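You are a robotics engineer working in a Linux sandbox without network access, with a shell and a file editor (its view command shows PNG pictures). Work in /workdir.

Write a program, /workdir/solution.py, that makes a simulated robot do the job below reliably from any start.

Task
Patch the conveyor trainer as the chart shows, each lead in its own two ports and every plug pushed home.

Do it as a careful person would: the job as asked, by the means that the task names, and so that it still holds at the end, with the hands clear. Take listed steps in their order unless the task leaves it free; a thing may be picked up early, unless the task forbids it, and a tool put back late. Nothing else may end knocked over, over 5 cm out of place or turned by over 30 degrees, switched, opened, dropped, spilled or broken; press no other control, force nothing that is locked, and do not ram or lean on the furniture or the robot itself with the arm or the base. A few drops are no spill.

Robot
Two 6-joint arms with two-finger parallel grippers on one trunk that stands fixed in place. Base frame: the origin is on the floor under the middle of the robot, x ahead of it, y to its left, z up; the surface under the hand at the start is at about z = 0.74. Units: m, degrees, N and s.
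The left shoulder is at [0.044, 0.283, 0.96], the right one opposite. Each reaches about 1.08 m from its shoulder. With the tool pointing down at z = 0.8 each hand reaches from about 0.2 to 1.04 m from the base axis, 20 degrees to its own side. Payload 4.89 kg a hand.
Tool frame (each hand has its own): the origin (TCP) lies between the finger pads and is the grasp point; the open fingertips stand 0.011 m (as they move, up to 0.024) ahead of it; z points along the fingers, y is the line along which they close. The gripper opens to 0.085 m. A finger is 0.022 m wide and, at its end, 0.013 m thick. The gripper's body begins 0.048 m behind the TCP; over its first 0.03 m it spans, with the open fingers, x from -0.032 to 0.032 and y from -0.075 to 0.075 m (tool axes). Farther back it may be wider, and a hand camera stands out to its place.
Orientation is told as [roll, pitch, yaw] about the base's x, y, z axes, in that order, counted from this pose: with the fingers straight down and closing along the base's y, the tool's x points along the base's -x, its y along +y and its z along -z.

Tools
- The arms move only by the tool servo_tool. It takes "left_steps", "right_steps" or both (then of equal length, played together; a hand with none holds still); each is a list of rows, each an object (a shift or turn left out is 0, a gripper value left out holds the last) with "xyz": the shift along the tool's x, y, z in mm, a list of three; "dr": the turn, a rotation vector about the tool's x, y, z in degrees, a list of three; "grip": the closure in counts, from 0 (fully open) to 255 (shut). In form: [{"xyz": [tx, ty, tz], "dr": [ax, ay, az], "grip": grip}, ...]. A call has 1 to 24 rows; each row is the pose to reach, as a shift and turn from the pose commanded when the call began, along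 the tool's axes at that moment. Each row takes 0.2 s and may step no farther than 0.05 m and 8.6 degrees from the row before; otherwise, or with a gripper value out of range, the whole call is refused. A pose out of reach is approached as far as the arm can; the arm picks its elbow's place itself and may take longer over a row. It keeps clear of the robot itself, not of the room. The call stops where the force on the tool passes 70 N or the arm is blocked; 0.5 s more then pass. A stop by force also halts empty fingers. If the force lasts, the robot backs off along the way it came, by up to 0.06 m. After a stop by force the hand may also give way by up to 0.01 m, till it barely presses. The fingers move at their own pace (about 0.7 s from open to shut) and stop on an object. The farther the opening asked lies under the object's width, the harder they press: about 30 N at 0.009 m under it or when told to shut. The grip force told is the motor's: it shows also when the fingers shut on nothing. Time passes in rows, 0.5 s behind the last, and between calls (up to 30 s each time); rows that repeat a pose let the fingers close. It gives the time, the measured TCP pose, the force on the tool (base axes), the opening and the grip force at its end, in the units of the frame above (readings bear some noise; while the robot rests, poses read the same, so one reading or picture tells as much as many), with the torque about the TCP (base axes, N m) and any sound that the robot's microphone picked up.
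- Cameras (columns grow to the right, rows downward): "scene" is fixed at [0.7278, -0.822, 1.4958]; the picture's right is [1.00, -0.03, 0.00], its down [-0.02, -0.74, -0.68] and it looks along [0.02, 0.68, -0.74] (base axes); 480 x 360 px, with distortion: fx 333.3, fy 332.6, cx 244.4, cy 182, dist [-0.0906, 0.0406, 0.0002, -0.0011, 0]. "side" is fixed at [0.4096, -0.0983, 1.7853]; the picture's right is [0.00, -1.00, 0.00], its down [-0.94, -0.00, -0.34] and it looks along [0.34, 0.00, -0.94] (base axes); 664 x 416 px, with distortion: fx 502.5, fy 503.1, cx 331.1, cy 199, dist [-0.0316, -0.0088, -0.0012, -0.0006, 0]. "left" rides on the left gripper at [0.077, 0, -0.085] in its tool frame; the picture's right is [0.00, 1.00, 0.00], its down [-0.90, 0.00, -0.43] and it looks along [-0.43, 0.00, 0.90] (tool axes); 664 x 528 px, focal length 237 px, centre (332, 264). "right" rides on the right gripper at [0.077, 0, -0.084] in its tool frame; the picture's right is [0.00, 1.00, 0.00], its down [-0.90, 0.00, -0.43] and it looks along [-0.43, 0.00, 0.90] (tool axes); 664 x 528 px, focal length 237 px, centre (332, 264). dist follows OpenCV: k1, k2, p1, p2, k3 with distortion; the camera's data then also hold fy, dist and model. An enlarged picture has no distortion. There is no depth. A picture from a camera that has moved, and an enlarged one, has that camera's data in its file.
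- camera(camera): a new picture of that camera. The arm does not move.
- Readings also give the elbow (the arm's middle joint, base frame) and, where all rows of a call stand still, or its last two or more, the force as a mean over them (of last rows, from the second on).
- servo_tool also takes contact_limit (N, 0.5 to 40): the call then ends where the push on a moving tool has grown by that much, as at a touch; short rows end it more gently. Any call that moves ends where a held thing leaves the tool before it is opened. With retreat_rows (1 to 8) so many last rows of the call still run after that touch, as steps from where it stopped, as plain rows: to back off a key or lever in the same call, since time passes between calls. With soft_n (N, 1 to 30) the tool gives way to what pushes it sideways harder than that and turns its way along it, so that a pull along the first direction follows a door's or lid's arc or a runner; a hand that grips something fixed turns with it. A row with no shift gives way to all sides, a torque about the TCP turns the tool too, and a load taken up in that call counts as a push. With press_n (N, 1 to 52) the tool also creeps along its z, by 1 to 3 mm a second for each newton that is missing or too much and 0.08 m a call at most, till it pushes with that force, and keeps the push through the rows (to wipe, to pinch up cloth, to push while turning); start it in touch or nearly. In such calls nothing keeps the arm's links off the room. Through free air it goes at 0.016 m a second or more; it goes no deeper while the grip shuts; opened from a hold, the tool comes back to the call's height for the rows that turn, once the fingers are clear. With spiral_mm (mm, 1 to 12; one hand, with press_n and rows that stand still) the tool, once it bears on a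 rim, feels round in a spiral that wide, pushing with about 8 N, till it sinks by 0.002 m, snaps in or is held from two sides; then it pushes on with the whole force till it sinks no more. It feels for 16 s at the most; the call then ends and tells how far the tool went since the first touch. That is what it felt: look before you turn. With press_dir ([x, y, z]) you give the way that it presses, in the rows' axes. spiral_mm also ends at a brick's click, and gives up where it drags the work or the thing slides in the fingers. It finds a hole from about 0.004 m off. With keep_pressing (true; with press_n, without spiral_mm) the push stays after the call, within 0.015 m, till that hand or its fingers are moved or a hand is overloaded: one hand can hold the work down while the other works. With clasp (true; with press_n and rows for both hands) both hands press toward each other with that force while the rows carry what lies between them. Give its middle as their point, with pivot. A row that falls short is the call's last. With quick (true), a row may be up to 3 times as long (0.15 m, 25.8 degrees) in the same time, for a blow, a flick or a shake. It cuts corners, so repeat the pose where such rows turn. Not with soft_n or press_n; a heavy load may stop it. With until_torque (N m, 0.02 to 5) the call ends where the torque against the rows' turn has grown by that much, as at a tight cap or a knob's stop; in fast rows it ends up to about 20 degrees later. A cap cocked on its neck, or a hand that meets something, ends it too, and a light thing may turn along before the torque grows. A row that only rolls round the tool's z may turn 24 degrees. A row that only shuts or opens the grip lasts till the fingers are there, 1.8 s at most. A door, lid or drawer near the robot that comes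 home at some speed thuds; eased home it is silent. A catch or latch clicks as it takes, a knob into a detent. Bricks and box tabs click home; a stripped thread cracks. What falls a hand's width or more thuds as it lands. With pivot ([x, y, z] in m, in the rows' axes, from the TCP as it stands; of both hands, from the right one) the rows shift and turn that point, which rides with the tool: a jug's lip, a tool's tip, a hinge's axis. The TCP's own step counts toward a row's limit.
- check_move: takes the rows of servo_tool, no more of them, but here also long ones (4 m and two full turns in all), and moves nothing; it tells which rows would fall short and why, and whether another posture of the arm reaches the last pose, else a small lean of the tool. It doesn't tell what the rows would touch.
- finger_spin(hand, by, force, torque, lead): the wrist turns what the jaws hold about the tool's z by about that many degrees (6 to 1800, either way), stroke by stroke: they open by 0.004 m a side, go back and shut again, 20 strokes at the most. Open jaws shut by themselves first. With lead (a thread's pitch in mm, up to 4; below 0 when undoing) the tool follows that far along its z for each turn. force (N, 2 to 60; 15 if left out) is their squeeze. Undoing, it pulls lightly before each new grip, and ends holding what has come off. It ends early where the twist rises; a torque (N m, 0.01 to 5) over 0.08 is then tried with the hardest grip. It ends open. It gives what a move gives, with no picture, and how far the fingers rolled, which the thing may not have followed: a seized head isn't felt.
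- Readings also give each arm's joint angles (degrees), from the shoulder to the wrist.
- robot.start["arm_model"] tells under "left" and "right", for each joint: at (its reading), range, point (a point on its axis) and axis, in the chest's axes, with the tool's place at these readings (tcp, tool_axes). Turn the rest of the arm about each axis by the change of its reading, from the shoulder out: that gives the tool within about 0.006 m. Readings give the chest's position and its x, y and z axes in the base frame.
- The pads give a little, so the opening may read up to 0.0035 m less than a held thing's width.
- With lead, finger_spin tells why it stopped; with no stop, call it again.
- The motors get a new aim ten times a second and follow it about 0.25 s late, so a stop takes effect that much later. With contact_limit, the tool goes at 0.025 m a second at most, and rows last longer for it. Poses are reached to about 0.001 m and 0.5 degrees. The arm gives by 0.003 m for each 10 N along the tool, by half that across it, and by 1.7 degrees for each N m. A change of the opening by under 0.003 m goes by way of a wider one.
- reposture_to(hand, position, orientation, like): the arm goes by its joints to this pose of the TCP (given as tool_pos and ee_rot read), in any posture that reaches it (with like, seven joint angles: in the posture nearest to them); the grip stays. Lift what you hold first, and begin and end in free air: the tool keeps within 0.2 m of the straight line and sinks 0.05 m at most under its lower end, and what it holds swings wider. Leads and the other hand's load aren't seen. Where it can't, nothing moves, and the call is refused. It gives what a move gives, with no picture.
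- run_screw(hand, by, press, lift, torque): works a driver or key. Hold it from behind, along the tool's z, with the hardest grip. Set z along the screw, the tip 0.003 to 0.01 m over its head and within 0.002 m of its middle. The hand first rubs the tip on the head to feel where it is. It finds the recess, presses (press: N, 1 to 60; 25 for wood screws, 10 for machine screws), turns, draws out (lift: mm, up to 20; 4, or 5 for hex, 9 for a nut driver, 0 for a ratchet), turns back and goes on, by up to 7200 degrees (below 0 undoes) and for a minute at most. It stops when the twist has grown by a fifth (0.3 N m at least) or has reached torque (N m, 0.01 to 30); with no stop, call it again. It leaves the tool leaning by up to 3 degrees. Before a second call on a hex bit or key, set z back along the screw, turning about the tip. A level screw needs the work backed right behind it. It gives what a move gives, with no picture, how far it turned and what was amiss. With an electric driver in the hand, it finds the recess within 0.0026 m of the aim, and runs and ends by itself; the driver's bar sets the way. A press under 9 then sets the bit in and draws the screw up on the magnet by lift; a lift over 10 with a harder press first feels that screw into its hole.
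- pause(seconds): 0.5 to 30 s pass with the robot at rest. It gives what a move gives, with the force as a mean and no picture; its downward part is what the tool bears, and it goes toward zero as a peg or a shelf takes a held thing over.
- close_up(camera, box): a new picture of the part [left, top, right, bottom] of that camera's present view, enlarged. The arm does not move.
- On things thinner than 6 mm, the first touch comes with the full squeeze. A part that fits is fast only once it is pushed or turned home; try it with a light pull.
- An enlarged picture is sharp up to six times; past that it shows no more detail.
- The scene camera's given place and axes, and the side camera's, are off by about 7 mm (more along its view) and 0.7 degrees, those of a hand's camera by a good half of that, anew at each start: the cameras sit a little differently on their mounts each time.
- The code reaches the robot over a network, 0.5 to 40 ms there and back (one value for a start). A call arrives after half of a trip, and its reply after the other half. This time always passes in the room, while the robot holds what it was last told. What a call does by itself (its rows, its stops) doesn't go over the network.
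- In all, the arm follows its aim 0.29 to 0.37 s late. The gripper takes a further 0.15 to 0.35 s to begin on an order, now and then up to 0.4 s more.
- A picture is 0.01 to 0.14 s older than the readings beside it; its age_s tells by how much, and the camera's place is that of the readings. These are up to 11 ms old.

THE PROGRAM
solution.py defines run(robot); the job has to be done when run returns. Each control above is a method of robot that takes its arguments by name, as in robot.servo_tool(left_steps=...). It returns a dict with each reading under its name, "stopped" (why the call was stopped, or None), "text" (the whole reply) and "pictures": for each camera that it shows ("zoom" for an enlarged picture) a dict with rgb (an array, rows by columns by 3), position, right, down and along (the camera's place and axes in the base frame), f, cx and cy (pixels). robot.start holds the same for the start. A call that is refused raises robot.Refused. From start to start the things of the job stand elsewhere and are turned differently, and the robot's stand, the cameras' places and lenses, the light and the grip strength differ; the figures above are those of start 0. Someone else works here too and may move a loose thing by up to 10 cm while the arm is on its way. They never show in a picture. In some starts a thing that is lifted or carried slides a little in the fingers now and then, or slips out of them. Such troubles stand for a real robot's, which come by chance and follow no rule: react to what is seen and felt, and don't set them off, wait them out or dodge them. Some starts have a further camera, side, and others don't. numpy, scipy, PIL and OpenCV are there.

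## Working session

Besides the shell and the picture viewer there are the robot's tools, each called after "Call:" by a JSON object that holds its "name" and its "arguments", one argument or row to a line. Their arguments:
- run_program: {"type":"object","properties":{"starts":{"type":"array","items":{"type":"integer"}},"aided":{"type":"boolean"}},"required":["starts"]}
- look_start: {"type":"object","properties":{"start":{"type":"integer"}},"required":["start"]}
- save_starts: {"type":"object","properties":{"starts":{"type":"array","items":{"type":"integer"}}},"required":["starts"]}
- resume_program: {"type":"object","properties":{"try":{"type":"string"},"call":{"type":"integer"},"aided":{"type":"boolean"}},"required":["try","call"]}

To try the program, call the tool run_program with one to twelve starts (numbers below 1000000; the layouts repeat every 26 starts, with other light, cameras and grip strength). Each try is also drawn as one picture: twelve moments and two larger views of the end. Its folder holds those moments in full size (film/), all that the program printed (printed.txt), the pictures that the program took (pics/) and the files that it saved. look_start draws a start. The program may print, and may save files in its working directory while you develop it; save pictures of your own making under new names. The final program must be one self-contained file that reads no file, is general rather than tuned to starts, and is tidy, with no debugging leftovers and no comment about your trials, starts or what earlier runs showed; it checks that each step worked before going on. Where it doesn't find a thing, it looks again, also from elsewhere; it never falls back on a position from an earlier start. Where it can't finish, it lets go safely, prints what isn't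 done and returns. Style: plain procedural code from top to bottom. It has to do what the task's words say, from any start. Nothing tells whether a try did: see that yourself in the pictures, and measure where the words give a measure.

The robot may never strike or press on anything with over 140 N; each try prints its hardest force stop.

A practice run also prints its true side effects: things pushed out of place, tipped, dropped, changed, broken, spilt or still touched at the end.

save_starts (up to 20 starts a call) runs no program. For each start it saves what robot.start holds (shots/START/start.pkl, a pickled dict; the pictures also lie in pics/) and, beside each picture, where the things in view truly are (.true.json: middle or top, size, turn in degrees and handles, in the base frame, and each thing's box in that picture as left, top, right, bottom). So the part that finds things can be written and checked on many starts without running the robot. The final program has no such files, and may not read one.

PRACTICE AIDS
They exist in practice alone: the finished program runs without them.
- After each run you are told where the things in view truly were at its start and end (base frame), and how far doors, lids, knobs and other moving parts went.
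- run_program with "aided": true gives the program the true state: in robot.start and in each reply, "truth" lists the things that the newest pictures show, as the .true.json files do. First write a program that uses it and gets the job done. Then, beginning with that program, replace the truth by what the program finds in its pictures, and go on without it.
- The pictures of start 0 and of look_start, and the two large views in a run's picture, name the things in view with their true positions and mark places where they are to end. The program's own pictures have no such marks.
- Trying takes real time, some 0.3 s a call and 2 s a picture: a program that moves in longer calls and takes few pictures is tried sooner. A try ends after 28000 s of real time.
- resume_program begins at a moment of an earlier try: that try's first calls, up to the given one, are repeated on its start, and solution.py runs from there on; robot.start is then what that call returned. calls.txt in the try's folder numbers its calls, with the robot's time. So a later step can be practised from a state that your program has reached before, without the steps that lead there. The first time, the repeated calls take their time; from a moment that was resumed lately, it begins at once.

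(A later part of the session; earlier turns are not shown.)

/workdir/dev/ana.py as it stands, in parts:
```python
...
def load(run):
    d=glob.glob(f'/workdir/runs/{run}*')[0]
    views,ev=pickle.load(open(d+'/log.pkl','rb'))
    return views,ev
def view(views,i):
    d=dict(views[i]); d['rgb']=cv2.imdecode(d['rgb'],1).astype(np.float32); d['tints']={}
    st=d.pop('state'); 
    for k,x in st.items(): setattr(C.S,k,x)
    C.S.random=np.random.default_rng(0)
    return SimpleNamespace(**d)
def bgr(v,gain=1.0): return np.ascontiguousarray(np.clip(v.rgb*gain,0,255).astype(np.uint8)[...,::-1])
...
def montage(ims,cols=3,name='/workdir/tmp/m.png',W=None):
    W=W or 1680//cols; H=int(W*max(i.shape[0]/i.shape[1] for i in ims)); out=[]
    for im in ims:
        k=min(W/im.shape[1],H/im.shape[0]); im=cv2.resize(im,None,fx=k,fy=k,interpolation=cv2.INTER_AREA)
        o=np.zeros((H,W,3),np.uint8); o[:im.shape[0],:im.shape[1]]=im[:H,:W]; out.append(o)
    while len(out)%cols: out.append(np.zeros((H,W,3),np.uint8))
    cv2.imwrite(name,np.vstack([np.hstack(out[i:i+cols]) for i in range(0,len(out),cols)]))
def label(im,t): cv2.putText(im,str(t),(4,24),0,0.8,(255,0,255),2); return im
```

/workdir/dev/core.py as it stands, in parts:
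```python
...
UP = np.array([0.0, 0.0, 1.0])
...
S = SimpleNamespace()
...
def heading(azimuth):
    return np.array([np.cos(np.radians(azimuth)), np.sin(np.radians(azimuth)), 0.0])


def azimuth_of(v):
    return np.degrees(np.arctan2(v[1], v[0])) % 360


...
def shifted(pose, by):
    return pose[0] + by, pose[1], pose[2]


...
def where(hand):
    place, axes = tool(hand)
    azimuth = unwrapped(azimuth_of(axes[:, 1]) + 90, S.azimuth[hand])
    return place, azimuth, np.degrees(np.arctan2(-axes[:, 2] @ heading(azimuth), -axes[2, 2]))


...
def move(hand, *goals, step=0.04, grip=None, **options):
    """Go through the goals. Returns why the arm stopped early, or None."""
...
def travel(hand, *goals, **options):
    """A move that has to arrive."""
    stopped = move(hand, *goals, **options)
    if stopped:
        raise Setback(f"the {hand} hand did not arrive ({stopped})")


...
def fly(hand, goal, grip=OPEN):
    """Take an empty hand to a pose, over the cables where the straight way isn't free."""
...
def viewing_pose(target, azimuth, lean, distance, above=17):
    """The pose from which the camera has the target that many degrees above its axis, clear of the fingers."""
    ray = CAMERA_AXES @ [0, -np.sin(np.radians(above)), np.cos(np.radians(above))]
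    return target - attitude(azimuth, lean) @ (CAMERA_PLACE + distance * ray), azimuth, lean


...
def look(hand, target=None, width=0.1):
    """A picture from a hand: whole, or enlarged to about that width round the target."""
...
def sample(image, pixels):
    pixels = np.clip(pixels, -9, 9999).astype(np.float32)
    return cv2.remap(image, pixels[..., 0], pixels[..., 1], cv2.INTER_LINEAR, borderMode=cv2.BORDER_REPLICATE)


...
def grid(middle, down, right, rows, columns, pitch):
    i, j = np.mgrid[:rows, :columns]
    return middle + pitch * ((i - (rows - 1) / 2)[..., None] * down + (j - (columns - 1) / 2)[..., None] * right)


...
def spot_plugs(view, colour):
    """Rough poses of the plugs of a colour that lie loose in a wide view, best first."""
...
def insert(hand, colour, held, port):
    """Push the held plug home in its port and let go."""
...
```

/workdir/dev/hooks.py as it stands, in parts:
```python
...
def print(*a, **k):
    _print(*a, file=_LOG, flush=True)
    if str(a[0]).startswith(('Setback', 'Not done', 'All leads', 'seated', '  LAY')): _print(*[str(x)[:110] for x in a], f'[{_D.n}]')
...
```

Call:
{"name": "run_program", "arguments": {
  "starts": [0,1,2,3,5,8],
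  "aided": true
}}

```text
start 0: the program ran to its end; ended at 830 s after 452 calls; force stops 0; side effects: none; picture: runs/015_start0/film.png
truly, at the start (base frame, m): yellow lead middle [0.688, 0.159, 0.743]; yellow plug middle [0.69, 0.307, 0.746], turned 180.0 degrees; yellow plug middle [0.686, 0.01, 0.746], turned 180.0 degrees; blue lead middle [0.705, -0.358, 0.743]; blue plug middle [0.708, -0.21, 0.746], turned 179.0 degrees; blue plug middle [0.702, -0.507, 0.746], turned 179.0 degrees; green lead middle [0.724, 0.075, 0.743]; green plug middle [0.717, 0.223, 0.746], turned -176.0 degrees; green plug middle [0.732, -0.074, 0.746], turned -176.0 degrees; red lead middle [0.744, -0.29, 0.743]; red plug middle [0.729, -0.143, 0.746], turned -174.0 degrees; red plug middle [0.758, -0.438, 0.746], turned -174.0 degrees; white lead middle [0.821, 0.151, 0.743]; white plug middle [0.872, 0.291, 0.746], turned 161.0 degrees; white plug middle [0.772, 0.011, 0.746], turned 161.0 degrees
truly, at the end (base frame, m): yellow lead middle [0.89, -0.04, 0.825]; yellow plug middle [0.921, -0.036, 0.788], turned -56.0 degrees; yellow plug middle [0.859, 0.028, 0.788], turned -131.0 degrees; blue lead middle [0.876, 0.012, 0.807]; blue plug middle [0.859, -0.036, 0.788], turned 128.0 degrees; blue plug middle [0.921, 0.029, 0.788], turned -157.0 degrees; green lead middle [0.907, -0.15, 0.861]; green plug middle [0.921, -0.099, 0.788], turned -56.0 degrees; green plug middle [0.859, -0.164, 0.788], turned -129.0 degrees; red lead middle [0.893, -0.167, 0.843]; red plug middle [0.859, -0.1, 0.788], turned -84.0 degrees; red plug middle [0.921, -0.228, 0.788], turned -115.0 degrees; white lead middle [0.927, -0.21, 0.829]; white plug middle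 [0.921, -0.164, 0.788], turned -56.0 degrees; white plug middle [0.859, -0.228, 0.788], turned -103.0 degrees
Setback: the left hand did not arrive (stopped in row 7 (left hand): the held thing left the tool; the command [100]
  LAY DOWN call 296 [296]
Setback: the left hand did not arrive (it fell short). [338]
  LAY DOWN call 338 [338]
Setback: no loose blue plug can be taken. [383]
Setback: no loose blue plug can be taken. [393]
  LAY: RESEAT (5, 0.0) [394]
All leads are patched as the chart shows. [452]
seated 10 real 1199 cpu 73 [452]

start 1: the program ran to its end; ended at 866 s after 464 calls; force stops 0; side effects: none; picture: runs/015_start1/film.png
truly, at the start (base frame, m): yellow lead middle [0.633, 0.137, 0.743]; yellow plug middle [0.645, 0.285, 0.746], turned 175.0 degrees; yellow plug middle [0.62, -0.011, 0.746], turned 175.0 degrees; blue lead middle [0.611, -0.256, 0.743]; blue plug middle [0.604, -0.107, 0.746], turned -177.0 degrees; blue plug middle [0.617, -0.404, 0.746], turned -177.0 degrees; green lead middle [0.65, 0.068, 0.743]; green plug middle [0.652, 0.217, 0.746], turned 180.0 degrees; green plug middle [0.648, -0.08, 0.746], turned 180.0 degrees; red lead middle [0.748, -0.312, 0.743]; red plug middle [0.701, -0.172, 0.746], turned -161.0 degrees; red plug middle [0.796, -0.453, 0.746], turned -161.0 degrees; white lead middle [0.698, 0.196, 0.743]; white plug middle [0.68, 0.344, 0.746], turned -172.0 degrees; white plug middle [0.717, 0.049, 0.746], turned -172.0 degrees
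truly, at the end (base frame, m): yellow lead middle [0.838, 0.008, 0.831]; yellow plug middle [0.809, 0.078, 0.788], turned 28.0 degrees; yellow plug middle [0.871, 0.014, 0.788], turned 124.0 degrees; blue lead middle [0.847, 0.022, 0.86]; blue plug middle [0.809, 0.014, 0.788], turned 37.0 degrees; blue plug middle [0.871, 0.078, 0.788], turned 113.0 degrees; green lead middle [0.862, -0.11, 0.85]; green plug middle [0.809, -0.114, 0.788], turned 35.0 degrees; green plug middle [0.871, -0.05, 0.788], turned 125.0 degrees; red lead middle [0.841, -0.116, 0.834]; red plug middle [0.808, -0.05, 0.788], turned -55.0 degrees; red plug middle [0.871, -0.178, 0.788], turned -115.0 degrees; white lead middle [0.878, -0.161, 0.824]; white plug middle [0.871, -0.114, 0.789], turned -55.0 degrees; white plug middle [0.809, -0.178, 0.788], turned -132.0 degrees
Setback: the right hand did not arrive (stopped in row 11 (right hand): the held thing left the tool; the comm [68]
Setback: the fingers closed to 0.0 mm on the white plug. [86]
Setback: the fingers closed to 0.1 mm on the white plug. [106]
  LAY: RESEAT (8, 0.0) [109]
  LAY DOWN call 204 [204]
  LAY DOWN call 256 [256]
Setback: the left hand did not arrive (stopped in row 11 (left hand): the held thing left the tool; the comman [394]
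All leads are patched as the chart shows. [464]
seated 10 real 1169 cpu 70 [464]

start 2: the program ran to its end; ended at 864 s after 470 calls; force stops 0; side effects: none; picture: runs/015_start2/film.png
truly, at the start (base frame, m): yellow lead middle [0.615, 0.041, 0.743]; yellow plug middle [0.623, 0.189, 0.746], turned 177.0 degrees; yellow plug middle [0.607, -0.108, 0.746], turned 177.0 degrees; blue lead middle [0.688, -0.374, 0.743]; blue plug middle [0.677, -0.227, 0.746], turned -178.0 degrees; blue plug middle [0.709, -0.521, 0.746], turned -171.0 degrees; green lead middle [0.66, 0.034, 0.743]; green plug middle [0.66, 0.183, 0.746], turned -179.0 degrees; green plug middle [0.66, -0.114, 0.746], turned -179.0 degrees; red lead middle [0.649, -0.195, 0.743]; red plug middle [0.642, -0.047, 0.746], turned -177.0 degrees; red plug middle [0.659, -0.343, 0.746], turned -176.0 degrees; white lead middle [0.711, 0.148, 0.743]; white plug middle [0.723, 0.296, 0.746], turned 176.0 degrees; white plug middle [0.699, 0.0, 0.746], turned 176.0 degrees
truly, at the end (base frame, m): yellow lead middle [0.84, -0.041, 0.829]; yellow plug middle [0.871, -0.036, 0.788], turned -56.0 degrees; yellow plug middle [0.809, 0.028, 0.788], turned -131.0 degrees; blue lead middle [0.871, -0.024, 0.838]; blue plug middle [0.871, 0.028, 0.788], turned -66.0 degrees; blue plug middle [0.809, -0.036, 0.788], turned -96.0 degrees; green lead middle [0.871, -0.153, 0.837]; green plug middle [0.871, -0.1, 0.788], turned -56.0 degrees; green plug middle [0.809, -0.164, 0.788], turned -89.0 degrees; red lead middle [0.827, -0.165, 0.848]; red plug middle [0.871, -0.228, 0.788], turned 111.0 degrees; red plug middle [0.809, -0.1, 0.788], turned 51.0 degrees; white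 lead middle [0.877, -0.211, 0.827]; white plug middle [0.871, -0.164, 0.788], turned -55.0 degrees; white plug middle [0.809, -0.228, 0.788], turned -129.0 degrees
  LAY DOWN call 98 [98]
Setback: the right hand did not arrive (stopped in row 13 (right hand): the held thing left the tool; the comm [153]
  LAY DOWN call 257 [257]
  LAY DOWN call 285 [285]
  LAY DOWN call 308 [308]
  LAY DOWN call 391 [391]
All leads are patched as the chart shows. [470]
seated 10 real 1210 cpu 73 [470]

start 3: the program ran to its end; ended at 1550 s after 822 calls; force stops 0; side effects: none; picture: runs/015_start3/film.png
truly, at the start (base frame, m): yellow lead middle [0.686, 0.284, 0.743]; yellow plug middle [0.691, 0.433, 0.746], turned 178.0 degrees; yellow plug middle [0.68, 0.136, 0.746], turned 178.0 degrees; blue lead middle [0.683, -0.164, 0.743]; blue plug middle [0.67, -0.016, 0.746], turned -174.0 degrees; blue plug middle [0.696, -0.312, 0.746], turned -174.0 degrees; green lead middle [0.73, 0.305, 0.743]; green plug middle [0.734, 0.453, 0.746], turned 179.0 degrees; green plug middle [0.725, 0.156, 0.746], turned 179.0 degrees; red lead middle [0.809, -0.132, 0.743]; red plug middle [0.787, 0.015, 0.746], turned -171.0 degrees; red plug middle [0.831, -0.279, 0.746], turned -171.0 degrees; white lead middle [0.829, 0.261, 0.744]; white plug middle [0.89, 0.395, 0.746], turned 156.0 degrees; white plug middle [0.775, 0.124, 0.746], turned -15.0 degrees
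truly, at the end (base frame, m): yellow lead middle [0.89, 0.158, 0.83]; yellow plug middle [0.859, 0.228, 0.788], turned 31.0 degrees; yellow plug middle [0.921, 0.164, 0.788], turned 126.0 degrees; blue lead middle [0.914, 0.162, 0.84]; blue plug middle [0.859, 0.164, 0.788], turned 39.0 degrees; blue plug middle [0.921, 0.228, 0.788], turned 115.0 degrees; green lead middle [0.911, 0.055, 0.86]; green plug middle [0.859, 0.036, 0.788], turned 38.0 degrees; green plug middle [0.921, 0.1, 0.788], turned 126.0 degrees; red lead middle [0.899, 0.031, 0.859]; red plug middle [0.859, 0.1, 0.788], turned -41.0 degrees; red plug middle [0.921, -0.028, 0.788], turned -125.0 degrees; white lead middle [0.834, 0.258, 0.75]; white plug middle [0.932, 0.362, 0.746], turned -42.0 degrees; white plug middle [0.74, 0.149, 0.749], turned -59.0 degrees
7 (left hand): the held thing left the tool; the command [78]
Setback: the fingers closed to 0.0 mm on the white plug. [95]
Setback: the left hand did not arrive (stopped in row 7 (left hand): the held thing left the tool; the command [116]
Setback: the fingers closed to 0.1 mm on the white plug. [137]
Setback: the fingers closed to 0.0 mm on the white plug. [156]
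Setback: the left hand did not arrive (stopped in row 6 (left hand): the held thing left the tool; the command [177]
Setback: the left hand did not arrive (stopped in row 8 (left hand): the held thing left the tool; the command [205]
Setback: no loose white plug can be taken. [462]
Setback: the left hand did not arrive (stopped in row 7 (left hand): the held thing left the tool; the command [484]
Setback: no loose white plug can be taken. [504]
Setback: no loose white plug can be taken. [518]
Setback: the left hand did not arrive (stopped in row 7 (left hand): the held thing left the tool; the command [540]
Setback: the white plug is no longer where it was. [559]
Setback: the left hand did not arrive (stopped in row 5 (left hand): the held thing left the tool; the command [583]
  LAY DOWN call 604 [604]
Setback: the left hand did not arrive (stopped in row 6 (left hand): the held thing left the tool; the command [605]
  LAY DOWN call 629 [629]
Setback: the left hand did not arrive (stopped in row 8 (left hand): the held thing left the tool; the command [630]
Setback: no loose white plug can be taken. [654]
Setback: the port can't be reached with this grasp. [675]
  LAY DOWN call 675 [675]
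  LAY DOWN call 698 [698]
Setback: the left hand did not arrive (stopped in row 7 (left hand): the held thing left the tool; the command [699]
Setback: the left hand did not arrive (stopped in row 5 (left hand): the held thing left the tool; the command [717]
  LAY DOWN call 735 [735]
Setback: the left hand did not arrive (stopped in row 6 (left hand): the held thing left the tool; the command [736]
Setback: the white plug is out of sight. [746]
Setback: the left hand did not arrive (stopped in row 7 (left hand): the held thing left the tool; the command [770]
Setback: the left hand did not arrive (stopped in row 8 (left hand): the held thing left the tool; the command [793]
  LAY DOWN call 810 [810]
Setback: the left hand did not arrive (stopped in row 6 (left hand): the held thing left the tool; the command [811]
Not done: the white lead is not home in both of its ports. [822]
seated 8 real 1791 cpu 156 [822]

start 5: the program ran to its end; ended at 876 s after 480 calls; force stops 0; side effects: none; picture: runs/015_start5/film.png
truly, at the start (base frame, m): yellow lead middle [0.654, 0.175, 0.743]; yellow plug middle [0.649, 0.324, 0.746], turned -178.0 degrees; yellow plug middle [0.659, 0.027, 0.746], turned -178.0 degrees; blue lead middle [0.73, -0.386, 0.744]; blue plug middle [0.756, -0.24, 0.746], turned -97.0 degrees; blue plug middle [0.704, -0.533, 0.746], turned 175.0 degrees; green lead middle [0.692, -0.011, 0.743]; green plug middle [0.729, 0.133, 0.746], turned 169.0 degrees; green plug middle [0.644, -0.151, 0.746], turned 159.0 degrees; red lead middle [0.73, -0.265, 0.743]; red plug middle [0.7, -0.121, 0.746], turned -172.0 degrees; red plug middle [0.756, -0.41, 0.746], turned -174.0 degrees; white lead middle [0.753, 0.121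, 0.743]; white plug middle [0.773, 0.268, 0.746], turned 173.0 degrees; white plug middle [0.732, -0.026, 0.746], turned 172.0 degrees
truly, at the end (base frame, m): yellow lead middle [0.841, -0.041, 0.828]; yellow plug middle [0.809, 0.028, 0.788], turned 48.0 degrees; yellow plug middle [0.871, -0.036, 0.788], turned 126.0 degrees; blue lead middle [0.871, -0.023, 0.835]; blue plug middle [0.871, 0.028, 0.788], turned -66.0 degrees; blue plug middle [0.809, -0.036, 0.788], turned -83.0 degrees; green lead middle [0.861, -0.142, 0.862]; green plug middle [0.809, -0.164, 0.788], turned 35.0 degrees; green plug middle [0.871, -0.1, 0.788], turned 126.0 degrees; red lead middle [0.848, -0.166, 0.858]; red plug middle [0.871, -0.229, 0.788], turned 65.0 degrees; red plug middle [0.809, -0.1, 0.788], turned 97.0 degrees; white lead middle [0.878, -0.211, 0.826]; white plug middle [0.871, -0.164, 0.788], turned -54.0 degrees; white plug middle [0.809, -0.228, 0.788], turned -127.0 degrees
Setback: the fingers closed to 0.0 mm on the white plug. [66]
Setback: the fingers closed to 0.0 mm on the white plug. [84]
Setback: the fingers closed to 0.0 mm on the white plug. [113]
  LAY: RESEAT (8, 0.0) [116]
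Setback: the fingers closed to 0.1 mm on the white plug. [159]
Setback: the fingers closed to 0.2 mm on the white plug. [177]
  LAY DOWN call 401 [401]
All leads are patched as the chart shows. [480]
seated 10 real 1184 cpu 76 [480]

start 8: the program ran to its end; ended at 597 s after 327 calls; force stops 0; side effects: none; picture: runs/015_start8/film.png
truly, at the start (base frame, m): yellow lead middle [0.711, 0.287, 0.743]; yellow plug middle [0.706, 0.435, 0.746], turned 180.0 degrees; yellow plug middle [0.703, 0.14, 0.747], turned -165.0 degrees; blue lead middle [0.644, -0.179, 0.743]; blue plug middle [0.634, -0.031, 0.746], turned -176.0 degrees; blue plug middle [0.653, -0.327, 0.746], turned -176.0 degrees; green lead middle [0.731, 0.186, 0.746]; green plug middle [0.786, 0.323, 0.746], turned 164.0 degrees; green plug middle [0.66, 0.055, 0.746], turned -35.0 degrees; red lead middle [0.731, -0.209, 0.743]; red plug middle [0.741, -0.061, 0.746], turned 176.0 degrees; red plug middle [0.721, -0.357, 0.746], turned 177.0 degrees; white lead middle [0.715, 0.171, 0.744]; white plug middle [0.72, 0.319, 0.747], turned -92.0 degrees; white plug middle [0.711, 0.022, 0.746], turned 177.0 degrees
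truly, at the end (base frame, m): yellow lead middle [0.844, 0.062, 0.827]; yellow plug middle [0.809, 0.128, 0.788], turned 84.0 degrees; yellow plug middle [0.871, 0.064, 0.788], turned 124.0 degrees; blue lead middle [0.853, 0.072, 0.859]; blue plug middle [0.809, 0.064, 0.788], turned 39.0 degrees; blue plug middle [0.871, 0.128, 0.788], turned 114.0 degrees; green lead middle [0.856, -0.053, 0.86]; green plug middle [0.809, -0.064, 0.788], turned 32.0 degrees; green plug middle [0.871, 0.0, 0.788], turned 125.0 degrees; red lead middle [0.838, -0.066, 0.838]; red plug middle [0.809, 0.0, 0.788], turned -64.0 degrees; red plug middle [0.871, -0.129, 0.788], turned -116.0 degrees; white lead middle [0.88, -0.107, 0.828]; white plug middle [0.809, -0.128, 0.788], turned 49.0 degrees; white plug middle [0.871, -0.064, 0.788], turned 125.0 degrees
All leads are patched as the chart shows. [327]
seated 10 real 872 cpu 52 [327]
```

```bash
cd /workdir && ls runs/015_start3 | head -20; for s in 3 5 1; do echo "#### $s"; grep -v "^   \[" runs/015_start$s/log.txt | cut -c1-170 | head -$([ $s = 3 ] && echo 34 || echo 30); done
```

```text
calls.txt
film
film.png
log.pkl
log.txt
pics
printed.txt
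solution.py
#### 3
adjust 0.045 [10, 9, 10, 10, 10, 10, 10, 8] [0.8893 0.0996 0.7757] 0.04 {'left': array([-3. , -2.2,  1.9,  6.2, -0.1,  1.2]), 'right': array([ 1.8,  0.3, -4.2,  1.5,  1.7
chart 0.93 {'yellow': [0, 6], 'blue': [1, 5], 'green': [3, 7], 'red': [2, 9], 'white': [4, 8]}
== white call 22 t 39.9
  measure v12 left white c=[0.89  0.396 0.746] az=66 tilt=90.6 s=0.99 [0.99, 0.99]  | err [-0.4  0.8 -0.3] tilt 90
  pick v14 call 31 left angle 40 az 66 cost 0.01 direct True crowd 0.0
  picked firm True w 0.012
  landing [ 0.722 -0.017] bearing 195.0 195
Setback: the left hand did not arrive (stopped in row 6 (left hand): the held thing left the tool; the commanded pose is now the measured one).
== white call 41 t 81.0
  measure v17 left white c=[0.894 0.392 0.745] az=65 tilt=89.5 s=0.99 [0.99, 0.99]  | err [-0.1 -0.6 -0.6] tilt 89
  pick v19 call 50 left angle 40 az 65 cost 0.41 direct True crowd 0.0
  picked firm True w 0.0124
  landing [ 0.722 -0.017] bearing 195.0 195
Setback: the left hand did not arrive (stopped in row 7 (left hand): the held thing left the tool; the commanded pose is now the measured one).
== white call 60 t 119.2
  measure v22 left white c=[0.925 0.371 0.746] az=48 tilt=89.4 s=0.99 [0.99, 0.99]  | err [-0.2 -0.7 -1.4] tilt 88
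  pick v24 call 69 left angle 40 az 48 cost 0.01 direct True crowd 0.0
  picked firm True w 0.013
  landing [ 0.722 -0.017] bearing 195.0 195
Setback: the left hand did not arrive (stopped in row 7 (left hand): the held thing left the tool; the commanded pose is now the measured one).
== white call 79 t 155.8
  measure v27 left white c=[ 0.904 -0.047  0.783] az=266 tilt=97.3 s=0.55 [0.55, 0.55]  | err [ 130.1 -172.2   37.2] tilt 90
  pick v29 call 88 left angle 40 az 266 cost 0.11 direct True crowd 0.0
Setback: the fingers closed to 0.0 mm on the white plug.
== white call 98 t 192.2
  measure v32 left white c=[0.933 0.364 0.746] az=44 tilt=87.0 s=0.99 [0.99, 0.99]  | err [ 0.3 -0.7 -1. ] tilt 86
  pick v34 call 107 left angle 40 az 44 cost 0.44 direct True crowd 0.0
  picked firm True w 0.013
  landing [ 0.722 -0.017] bearing 195.0 195
Setback: the left hand did not arrive (stopped in row 7 (left hand): the held thing left the tool; the commanded pose is now the measured one).
== white call 117 t 232.4
  measure v38 left white c=[0.906 0.122 0.789] az=279 tilt=95.7 s=0.44 [0.44]  | err [132.   -3.1  43.2] tilt 90
  measure v39 left white c=[0.903 0.25  0.782] az=83 tilt=87.3 s=0.57 [0.62, 0.57]  | err [ -27.9 -116.7   35. ] tilt 87
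  pick v41 call 130 left angle 40 az 83 cost 0.21 direct True crowd 0.0
#### 5
adjust 0.043 [10, 9, 10, 10, 10, 10, 10, 9] [ 0.8397 -0.1004  0.7755] 359.95 {'left': array([ 0.9, -3.4, -0.1, -1.9,  0. ,  0.5]), 'right': array([-4.7,  1.2, -0.6,  4. ,
chart 0.96 {'yellow': [0, 6], 'blue': [1, 5], 'green': [3, 7], 'red': [2, 9], 'white': [4, 8]}
== white call 22 t 38.6
  measure v12 left white c=[0.773 0.267 0.745] az=82 tilt=90.0 s=0.99 [0.99, 1.0]  | err [-0.  -0.6 -0.8] tilt 90
  pick v14 call 31 left angle 40 az 82 cost 0.01 direct True crowd 0.0
  picked firm True w 0.012
  landing [ 0.673 -0.218] bearing 195.0 195
  held v15 white s=0.14 ports 0.93 0.88  | err [ 0.5 -1.  -1.1] tilt 0 | d [ 0.9  0.  -0.9] ang 40.0->41.1 shift [0.3 0.1 0.2] az 125
  depth 12.8
== white call 51 t 93.1
  measure v19 right white c=[0.855 0.053 0.781] az=85 tilt=90.2 s=0.55 [0.6, 0.55]  | err [-15.8 216.8  -6.6] tilt 1
  pick v21 call 60 right angle 50 az 85 cost 0.12 direct True crowd 0.0
Setback: the fingers closed to 0.0 mm on the white plug.
== white call 69 t 124.8
  measure v24 right white c=[0.779 0.053 0.782] az=84 tilt=88.3 s=0.61 [0.61, 0.7]  | err [-92.2 216.7  -6.3] tilt 1
  pick v26 call 78 right angle 50 az 84 cost 0.12 direct True crowd 0.0
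Setback: the fingers closed to 0.0 mm on the white plug.
== white call 87 t 158.1
  measure v29 right white c=[ 0.858 -0.184  0.783] az=69 tilt=75.9 s=0.46 [0.46, 0.57]  | err [-12.9 -20.4  -4.6] tilt 1
  measure v32 left white c=[ 0.894 -0.227  0.796] az=9 tilt=62.4 s=0.45 [0.45]  | err [ 23.1 -63.3   8.3] tilt 1
  measure v33 right white c=[0.78  0.052 0.782] az=83 tilt=85.0 s=0.61 [0.61, 0.68]  | err [-90.5 216.4  -5.7] tilt 1
  pick v35 call 106 left angle 50 az 83 cost 0.53 direct True crowd 0.0
Setback: the fingers closed to 0.0 mm on the white plug.
  LAY: RESEAT (8, 0.0)
  pick v36 call 116 left angle 40 az 125 cost -1 direct None crowd None
  picked firm True w 0.0118
  landing [ 0.673 -0.218] bearing 195.0 195
  held v37 white s=0.13 ports 0.93 0.90  | err [-0.3  0.1 -0.7] tilt 1 | d [0.6 0.  0.3] ang 39.9->37.1 shift [ 0.4  0.3 -0.1] az 125
  depth 12.6
== white call 135 t 255.5
#### 1
adjust 0.038 [10, 8, 10, 10, 10, 10, 8, 9] [ 0.8397 -0.05    0.7743] 359.79 {'left': array([ 6. ,  4.3,  0.9, -1.4,  2.6, 10.5]), 'right': array([-1.6,  1.1,  1.7, -4.3, 
chart 0.97 {'yellow': [0, 6], 'blue': [1, 5], 'green': [3, 7], 'red': [2, 9], 'white': [4, 8]}
== white call 22 t 36.3
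  measure v12 left white c=[0.679 0.345 0.744] az=97 tilt=90.0 s=0.99 [0.99, 1.0]  | err [-1.3  0.5 -2. ] tilt 90
  pick v14 call 31 left angle 40 az 97 cost 0.01 direct True crowd 0.0
  picked firm True w 0.012
  landing [ 0.666 -0.132] bearing 195.0 185
  held v15 white s=0.15 ports 0.90 0.86  | err [ 0.4  0.  -1.2] tilt 0 | d [0.5 0.  1.3] ang 40.1->40.5 shift [ 0.  -0.1  0.2] az 125
  depth 13.9
== white call 51 t 90.9
  measure v19 right white c=[ 0.68  -0.153  0.747] az=162 tilt=71.6 s=0.98 [0.99, 0.98]  | err [ 0.2 -0.9 -1.6] tilt 71
  pick v21 call 60 right angle 50 az 162 cost 0.11 direct True crowd 0.08
  picked firm True w 0.012
Setback: the right hand did not arrive (stopped in row 11 (right hand): the held thing left the tool; the commanded pose is now the measured one).
== white call 71 t 128.0
  measure v24 left white c=[ 0.778 -0.197  0.782] az=272 tilt=97.3 s=0.58 [0.58, 0.63]  | err [84.4 13.6 31.1] tilt 68
  pick v26 call 80 left angle 50 az 272 cost 0.12 direct True crowd 0.0
Setback: the fingers closed to 0.0 mm on the white plug.
== white call 89 t 161.8
  measure v29 right white c=[0.854 0.101 0.782] az=94 tilt=99.9 s=0.55 [0.63, 0.55]  | err [-17.  215.2  -5.8] tilt 1
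  pick v31 call 98 right angle 50 az 94 cost 0.12 direct True crowd 0.0
Setback: the fingers closed to 0.1 mm on the white plug.
  LAY: RESEAT (8, 0.0)
  pick v32 call 109 left angle 40 az 125 cost -1 direct None crowd None
  picked firm True w 0.0118
  landing [ 0.665 -0.114] bearing 195.0 180
  held v33 white s=0.10 ports 0.88 0.80  | err [-0.  -0.4 -2. ] tilt 1 | d [-0.4  0.   2. ] ang 40.1->41.5 shift [-0.4 -0.1 -0.4] az 125
  depth 13.7
== white call 128 t 236.4
  measure v37 right white c=[ 0.681 -0.129  0.747] az=153 tilt=73.9 s=0.94 [0.99, 0.94]  | err [-0.4 -0.  -2. ] tilt 74
```

```bash
cd /workdir && cat > tmp/v.py <<'E'
import sys; sys.path.insert(0,'dev')
from ana import *
# v.py cols run:idx,idx ...
cols=int(sys.argv[1]); ims=[]
for a in sys.argv[2:]:
    r,ii=a.split(':'); views,ev=load(r)
    for i in ii.split(','):
        v=view(views,int(i)); ims.append(label(bgr(v)[::-1,::-1].copy(),r[-7:]+' '+i))
montage(ims,cols)
E
python3 tmp/v.py 3 015_start3:10,14,15,27 015_start5:17,18,19,24 015_start1:23; grep "^   \[" runs/015_start3/log.txt | head -8; sed -n 30,42p runs/015_start3/calls.txt | cut -c1-200
```

```text
   [37 t=72.2] ['stopped in row 4 (left hand): TOUCH']
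   [40 t=76.7] ['heard: thud', 'stopped in row 6 (left hand): the held thing left the tool']
   [59 t=114.9] ['heard: thud', 'stopped in row 7 (left hand): the held thing left the tool']
   [75 t=146.4] ['stopped in row 4 (left hand): TOUCH']
   [78 t=151.1] ['heard: thud', 'stopped in row 7 (left hand): the held thing left the tool']
   [116 t=227.5] ['heard: thud', 'stopped in row 7 (left hand): the held thing left the tool']
   [174 t=345.8] ['stopped in row 4 (left hand): TOUCH']
   [177 t=350.3] ['stopped in row 6 (left hand): the held thing left the tool']
30 59.1 s servo_tool
31 59.2 s close_up
32 65.3 s servo_tool
33 67.4 s servo_tool
34 68.9 s servo_tool
35 68.9 s close_up
36 70.1 s servo_tool
37 72.2 s servo_tool
38 73.5 s servo_tool
39 75.0 s servo_tool
40 76.7 s servo_tool
41 81.0 s servo_tool
42 83.7 s servo_tool
```

View /workdir/tmp/m.png

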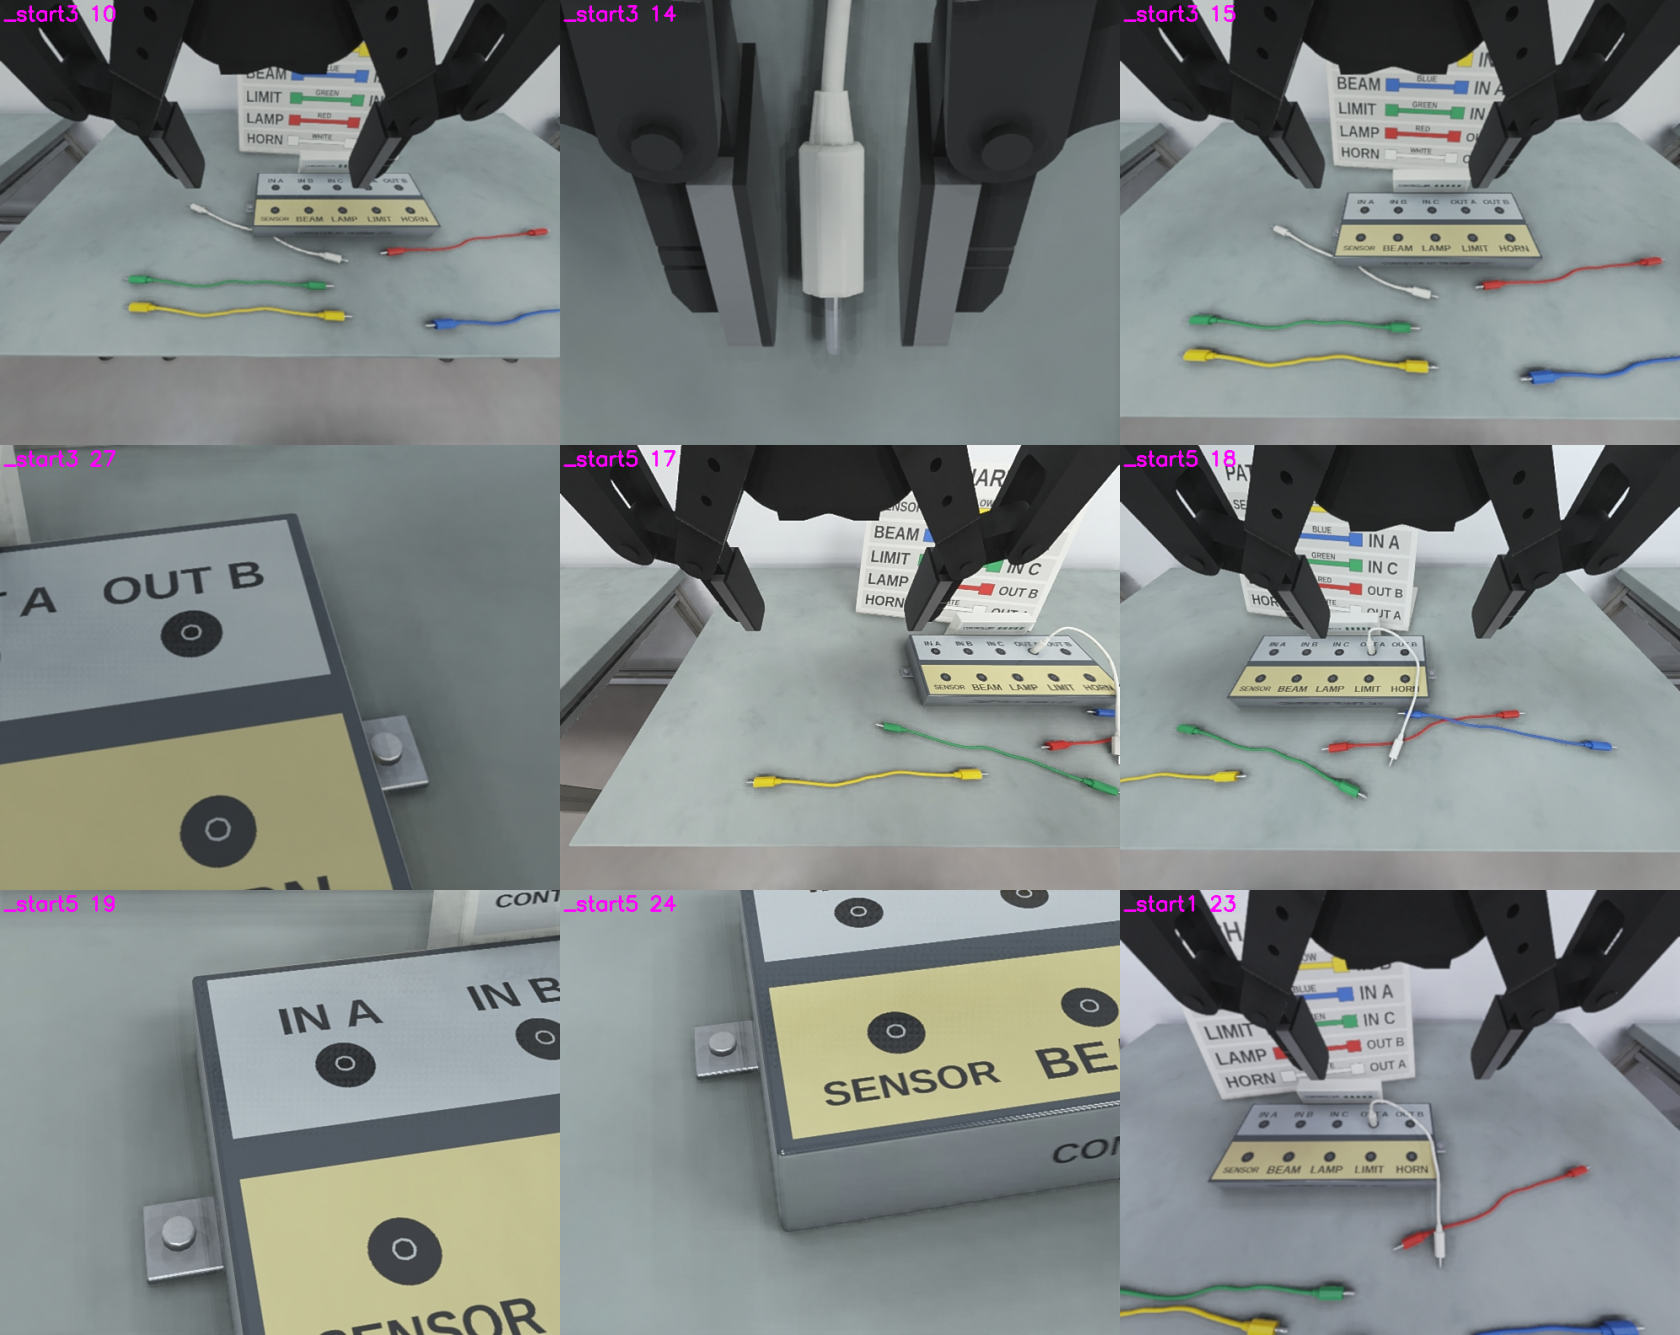

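```bash
cd /workdir && cat > tmp/s1.py <<'E'
import sys; sys.path.insert(0,'dev')
from ana import *
from core import *
def err(v,c,p):
    T=[t for t in v.truth if t['name']==c+' plug']; q=p.face-0.0115*p.axis
    t=min(T,key=lambda t:np.linalg.norm(q-t['centre'])); return round(1000*np.linalg.norm(q-t['centre'])),t['tilt']
for run,idx in (('015_start5',(17,18,22,23,27,28)),('015_start1',(22,23,27,28))):
    views,ev=load(run)
    for i in idx:
        v=view(views,i)
        print(run,i,[(round(float(p.score),2),)+err(v,'white',p) for p in spot_plugs(v,'white')][:7])
E
python3 tmp/s1.py; cat runs/015_start*/log.txt | grep "measure" | python3 -c "
import sys,re,numpy as np
T=[];F=[]
for l in sys.stdin:
    m=re.search(r'(left|right) (\w+) c=.*s=([-\d.]+) .*err \[(.*)\]',l)
    if not m: continue
    e=np.linalg.norm([float(x) for x in m[4].split()]); (T if e<8 else F).append((float(m[3]),m[2][0]))
print('true',sorted(T)[:25],len(T)); print('false',sorted(F)[::-1][:20],len(F))"
python3 - <<'E'
import json,glob,numpy as np
for s in range(26):
    T={}
    for f in glob.glob(f'/workdir/shots/{s}/pics/*.true.json'):
        d=json.load(open(f)); d=d['things'] if isinstance(d,dict) and 'things' in d else d
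        if isinstance(d,dict): print(d.keys()); break
        for t in d: T[(t['name'],tuple(t.get('centre',t.get('top',[0]))))]=t
    if s==0: print({k[0] for k in T})
    box=[t for t in T.values() if 'trainer' in t['name']]
    if not box: continue
    b=np.array(box[0]['centre']); out=[]
    for c in ('red','green','blue','yellow','white'):
        P=[np.array(t['centre']) for t in T.values() if t['name']==c+' plug']
        if len(P)<2: out.append(c+'?'); continue
        L=P[0]+np.linspace(-0.05,1.05,100)[:,None]*(P[1]-P[0])-b
        d=np.maximum(np.abs(L[:,0])-0.074,np.abs(L[:,1])-0.168).min()
        if d<0.03: out.append((c,round(d,3)))
    print(s,b,out)
E
```

```text
015_start5 17 [(0.68, 219, 1), (0.66, 219, 1), (0.64, 744, 1), (0.64, 90, 71), (0.63, 82, 71), (0.6, 74, 1), (0.56, 231, 1)]
015_start5 18 [(0.95, 5, 71), (0.62, 89, 1), (0.6, 208, 1), (0.59, 171, 71), (0.56, 93, 1), (0.52, 96, 71), (0.52, 114, 1)]
015_start5 22 [(0.64, 236, 1), (0.63, 219, 1), (0.62, 102, 1), (0.6, 241, 1), (0.6, 76, 1), (0.57, 230, 1), (0.56, 230, 1)]
015_start5 23 [(0.96, 5, 71), (0.65, 109, 1), (0.64, 159, 71), (0.6, 174, 71), (0.6, 208, 1), (0.58, 88, 1), (0.55, 92, 1)]
015_start5 27 [(0.66, 220, 1), (0.66, 240, 1), (0.65, 748, 1), (0.56, 31, 1), (0.55, 235, 1), (0.53, 226, 1), (0.52, 55, 1)]
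015_start5 28 [(0.94, 6, 71), (0.7, 57, 1), (0.7, 33, 1), (0.66, 50, 1), (0.65, 94, 1), (0.6, 96, 1), (0.58, 97, 1)]
015_start1 22 [(0.72, 91, 68), (0.68, 377, 1), (0.67, 288, 68), (0.65, 219, 1), (0.64, 385, 1), (0.64, 361, 1), (0.63, 242, 1)]
015_start1 23 [(0.95, 6, 68), (0.71, 359, 1), (0.64, 281, 68), (0.57, 209, 1), (0.54, 88, 1), (0.52, 92, 68), (0.52, 187, 1)]
015_start1 27 [(0.68, 311, 1), (0.68, 217, 1), (0.66, 383, 1), (0.64, 283, 68), (0.61, 219, 1), (0.61, 225, 1), (0.5, 183, 1)]
015_start1 28 [(0.92, 8, 68), (0.8, 98, 1), (0.63, 90, 1), (0.57, 97, 68), (0.57, 536, 68), (0.56, 47, 1), (0.55, 205, 1)]
true [(0.78, 'y'), (0.81, 'g'), (0.83, 'g'), (0.83, 'g'), (0.83, 'y'), (0.84, 'g'), (0.84, 'r'), (0.85, 'y'), (0.86, 'b'), (0.86, 'b'), (0.86, 'b'), (0.86, 'r'), (0.86, 'r'), (0.86, 'w'), (0.86, 'y'), (0.86, 'y'), (0.86, 'y'), (0.86, 'y'), (0.87, 'g'), (0.87, 'r'), (0.87, 'r'), (0.87, 'r'), (0.88, 'b'), (0.88, 'b'), (0.88, 'b')] 130
false [(0.61, 'w'), (0.61, 'w'), (0.58, 'w'), (0.58, 'w'), (0.57, 'w'), (0.57, 'w'), (0.57, 'w'), (0.56, 'w'), (0.55, 'w'), (0.55, 'w'), (0.55, 'w'), (0.55, 'w'), (0.55, 'w'), (0.55, 'w'), (0.53, 'w'), (0.52, 'w'), (0.46, 'w'), (0.45, 'w'), (0.44, 'w'), (0.42, 'w')] 31
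{'yellow plug', 'white plug', 'yellow lead', 'green plug', 'red plug', 'green lead', 'blue plug', 'red lead', 'blue lead', 'white lead'}
```

```bash
cd /workdir && ls shots/3/pics; python3 - <<'E'
import sys; sys.path.insert(0,'dev')
from ana import *
import json
ims=[]
for s in range(26):
    f=glob.glob(f'shots/{s}/pics/*scene.png')[0]; im=cv2.imread(f); d=json.load(open(f[:-4]+'.json'))
    if s==0: print(d)
    R=np.array([d['right'],d['down'],d['along']]); pos=np.array(d['position'])
    P=C.grid(np.array([0.79,0,0.743]),C.heading(180),C.heading(270),220,640,0.002)
    K=np.array([[d.get('fx',d.get('f')),0,d['cx']],[0,d.get('fy',d.get('f')),d['cy']],[0,0,1.]])
    px=cv2.projectPoints(((P-pos)@R.T).reshape(-1,3),np.zeros(3),np.zeros(3),K,np.array(d.get('dist',[0]*5),float))[0].reshape(220,640,2)
    ims.append(label(C.sample(im,px),s))
montage(ims,3)
E
```

```text
000_left.json
000_left.png
000_left.true.json
000_right.json
000_right.png
000_right.true.json
000_scene.json
000_scene.png
000_scene.true.json
000_side.json
000_side.png
000_side.true.json
{'position': [0.7278, -0.822, 1.4958], 'right': [0.9997, -0.0259, 0.0], 'down': [-0.0191, -0.736, -0.6767], 'along': [0.0175, 0.6765, -0.7362], 'f': 333.3, 'cx': 244.4, 'cy': 182.0, 'fy': 332.6, 'dist': [-0.0906, 0.0406, 0.0002, -0.0011, 0], 'model': 'radial', 'age_s': 0.111}
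```

View /workdir/tmp/m.png

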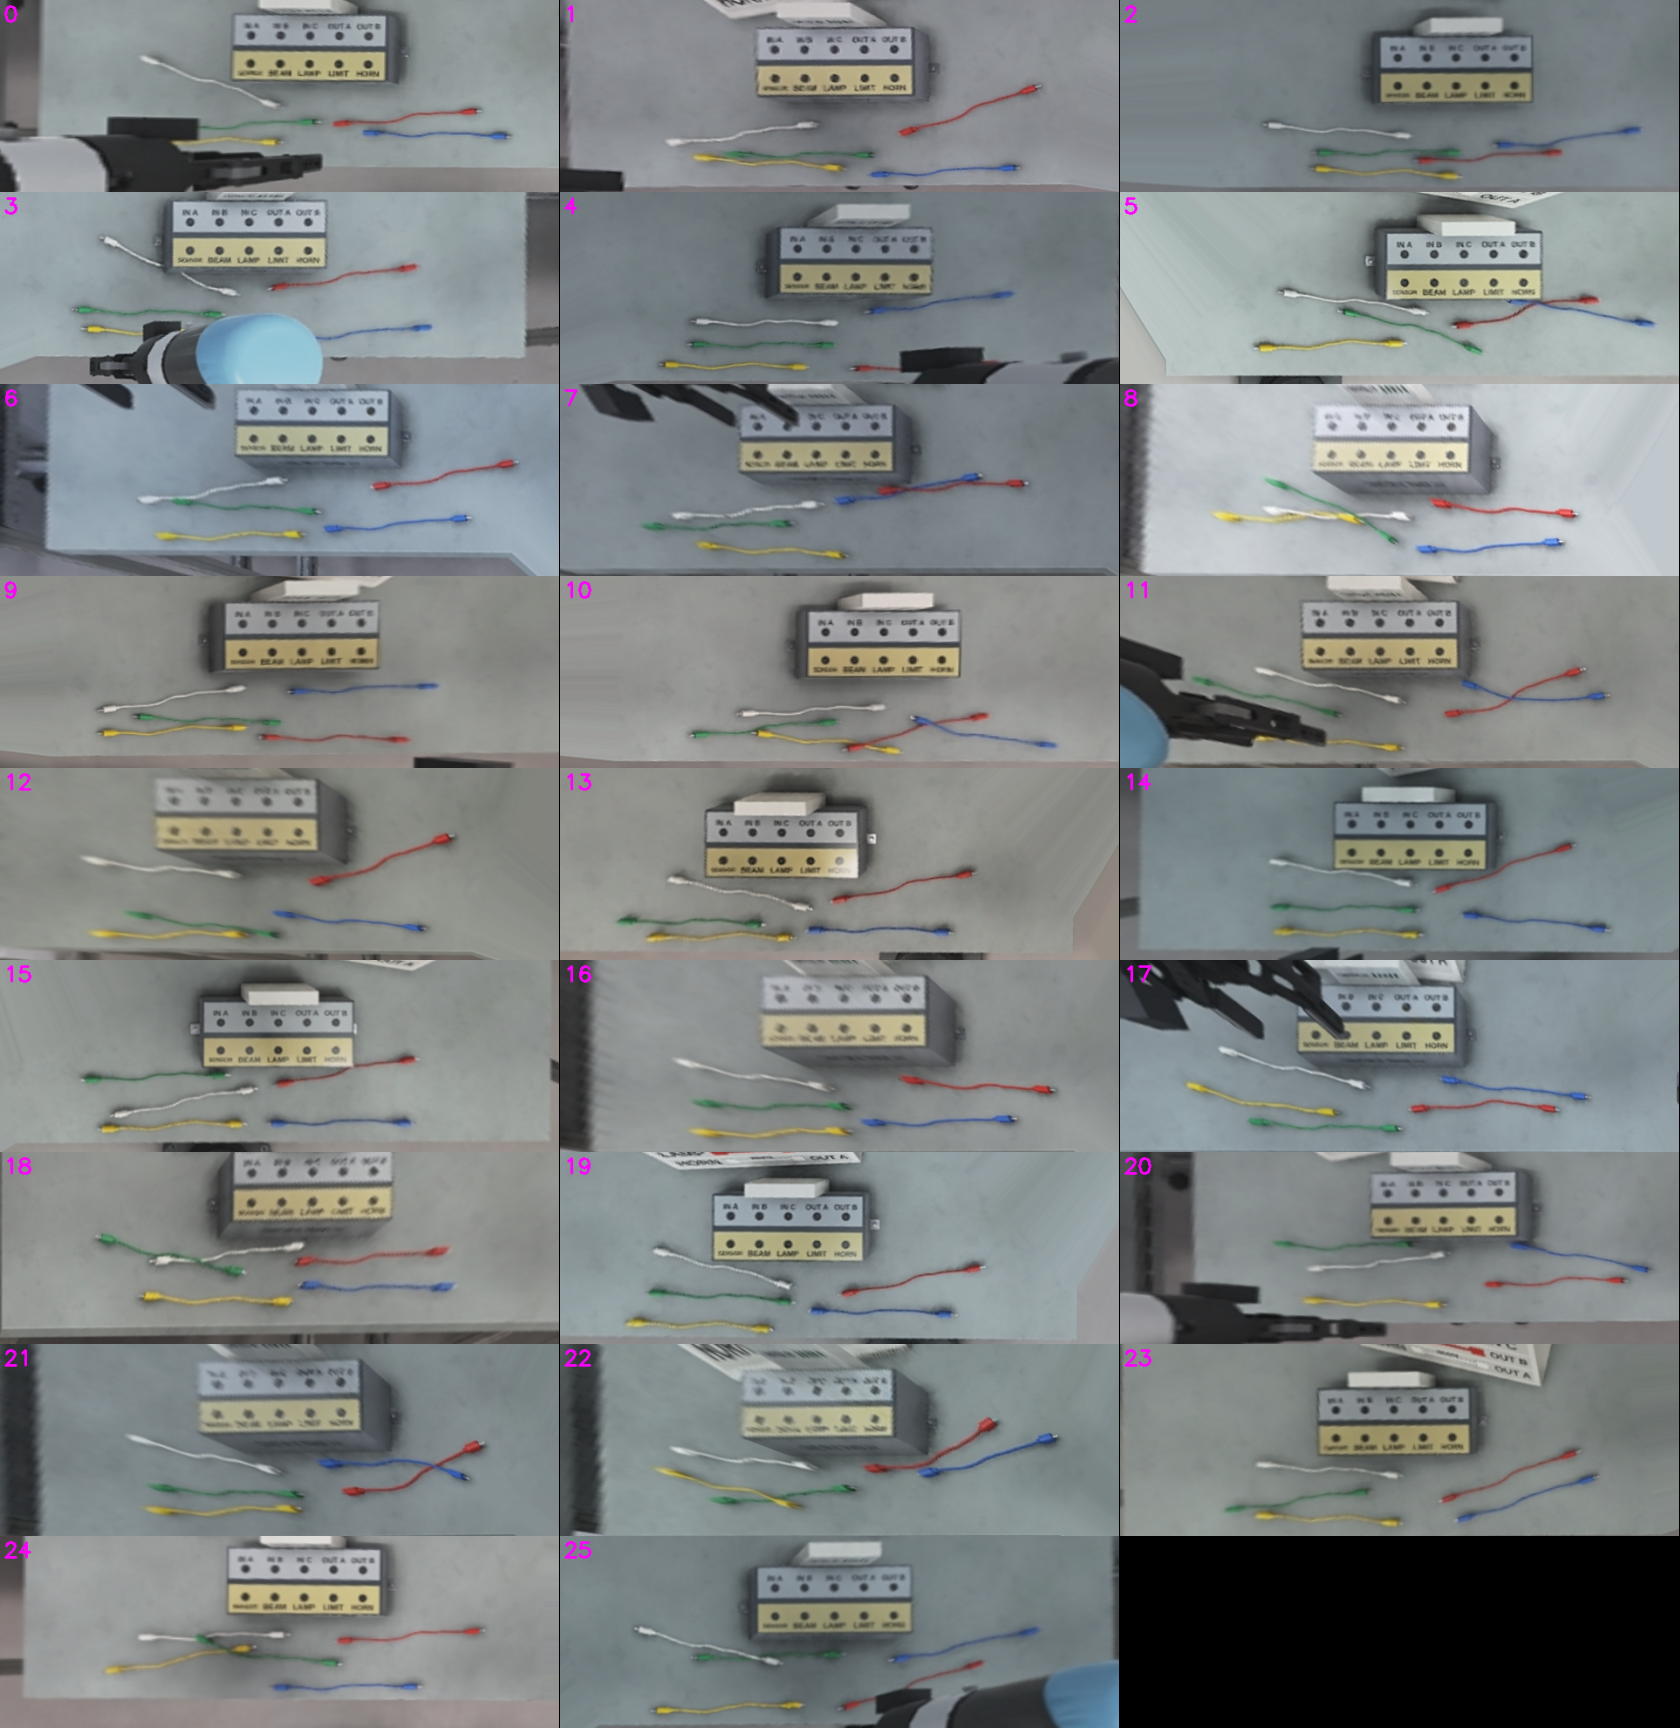

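```bash
cd /workdir && cat > dev/exp.py <<'E'

def _restore(robot, run, idx):
    views, ev = _pk.load(open(f'/workdir/runs/{run}/log.pkl', 'rb'))
    for k, x in views[idx]['state'].items(): setattr(S, k, x)
    S.robot, S.reading, S.random, S.held, S.survey = robot, robot.start, np.random.default_rng(0), None, []
E
cat > tmp/x1.py <<'E'
def _run(robot):
    _restore(robot, '015_start3', 14)
    h = 'left'; corner = S.box + [-0.074, 0.168, -0.034]
    fly('right', viewing_pose(corner, 190, 25, 0.42, 15)); look('right', corner, 0.4)
    p0 = where(h); _print(p0, S.reading['left_wrist_force'])
    travel(h, shifted(p0, 0.012 * UP), step=0.005)
    p1 = where(h); r = p1[0] - corner; r[2] = 0
    for k, (da, dr) in enumerate([(20, -0.005), (40, -0.005), (60, -0.005), (75, 0.0), (75, 0.01), (75, 0.02), (75, 0.03), (75, 0.045), (75, 0.06), (75, 0.08)]):
        q = corner + (np.linalg.norm(r) + dr) * heading(azimuth_of(r) + da); q[2] = p1[0][2]
        st = move(h, (q, p1[1] + da * 0.6, p1[2]), step=0.01, contact_limit=15)
        _print(k, st and st[:40], where(h)[0], S.reading['left_wrist_force'], S.reading['left_gripper_width'])
        if k >= 2: look('right', corner, 0.4)
E
sed -i 's/^def _run(robot):/def _run(robot):/' tmp/x1.py; cat dev/core.py dev/hooks.py dev/exp.py tmp/x1.py > solution.py
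```

```text
(no output)
```

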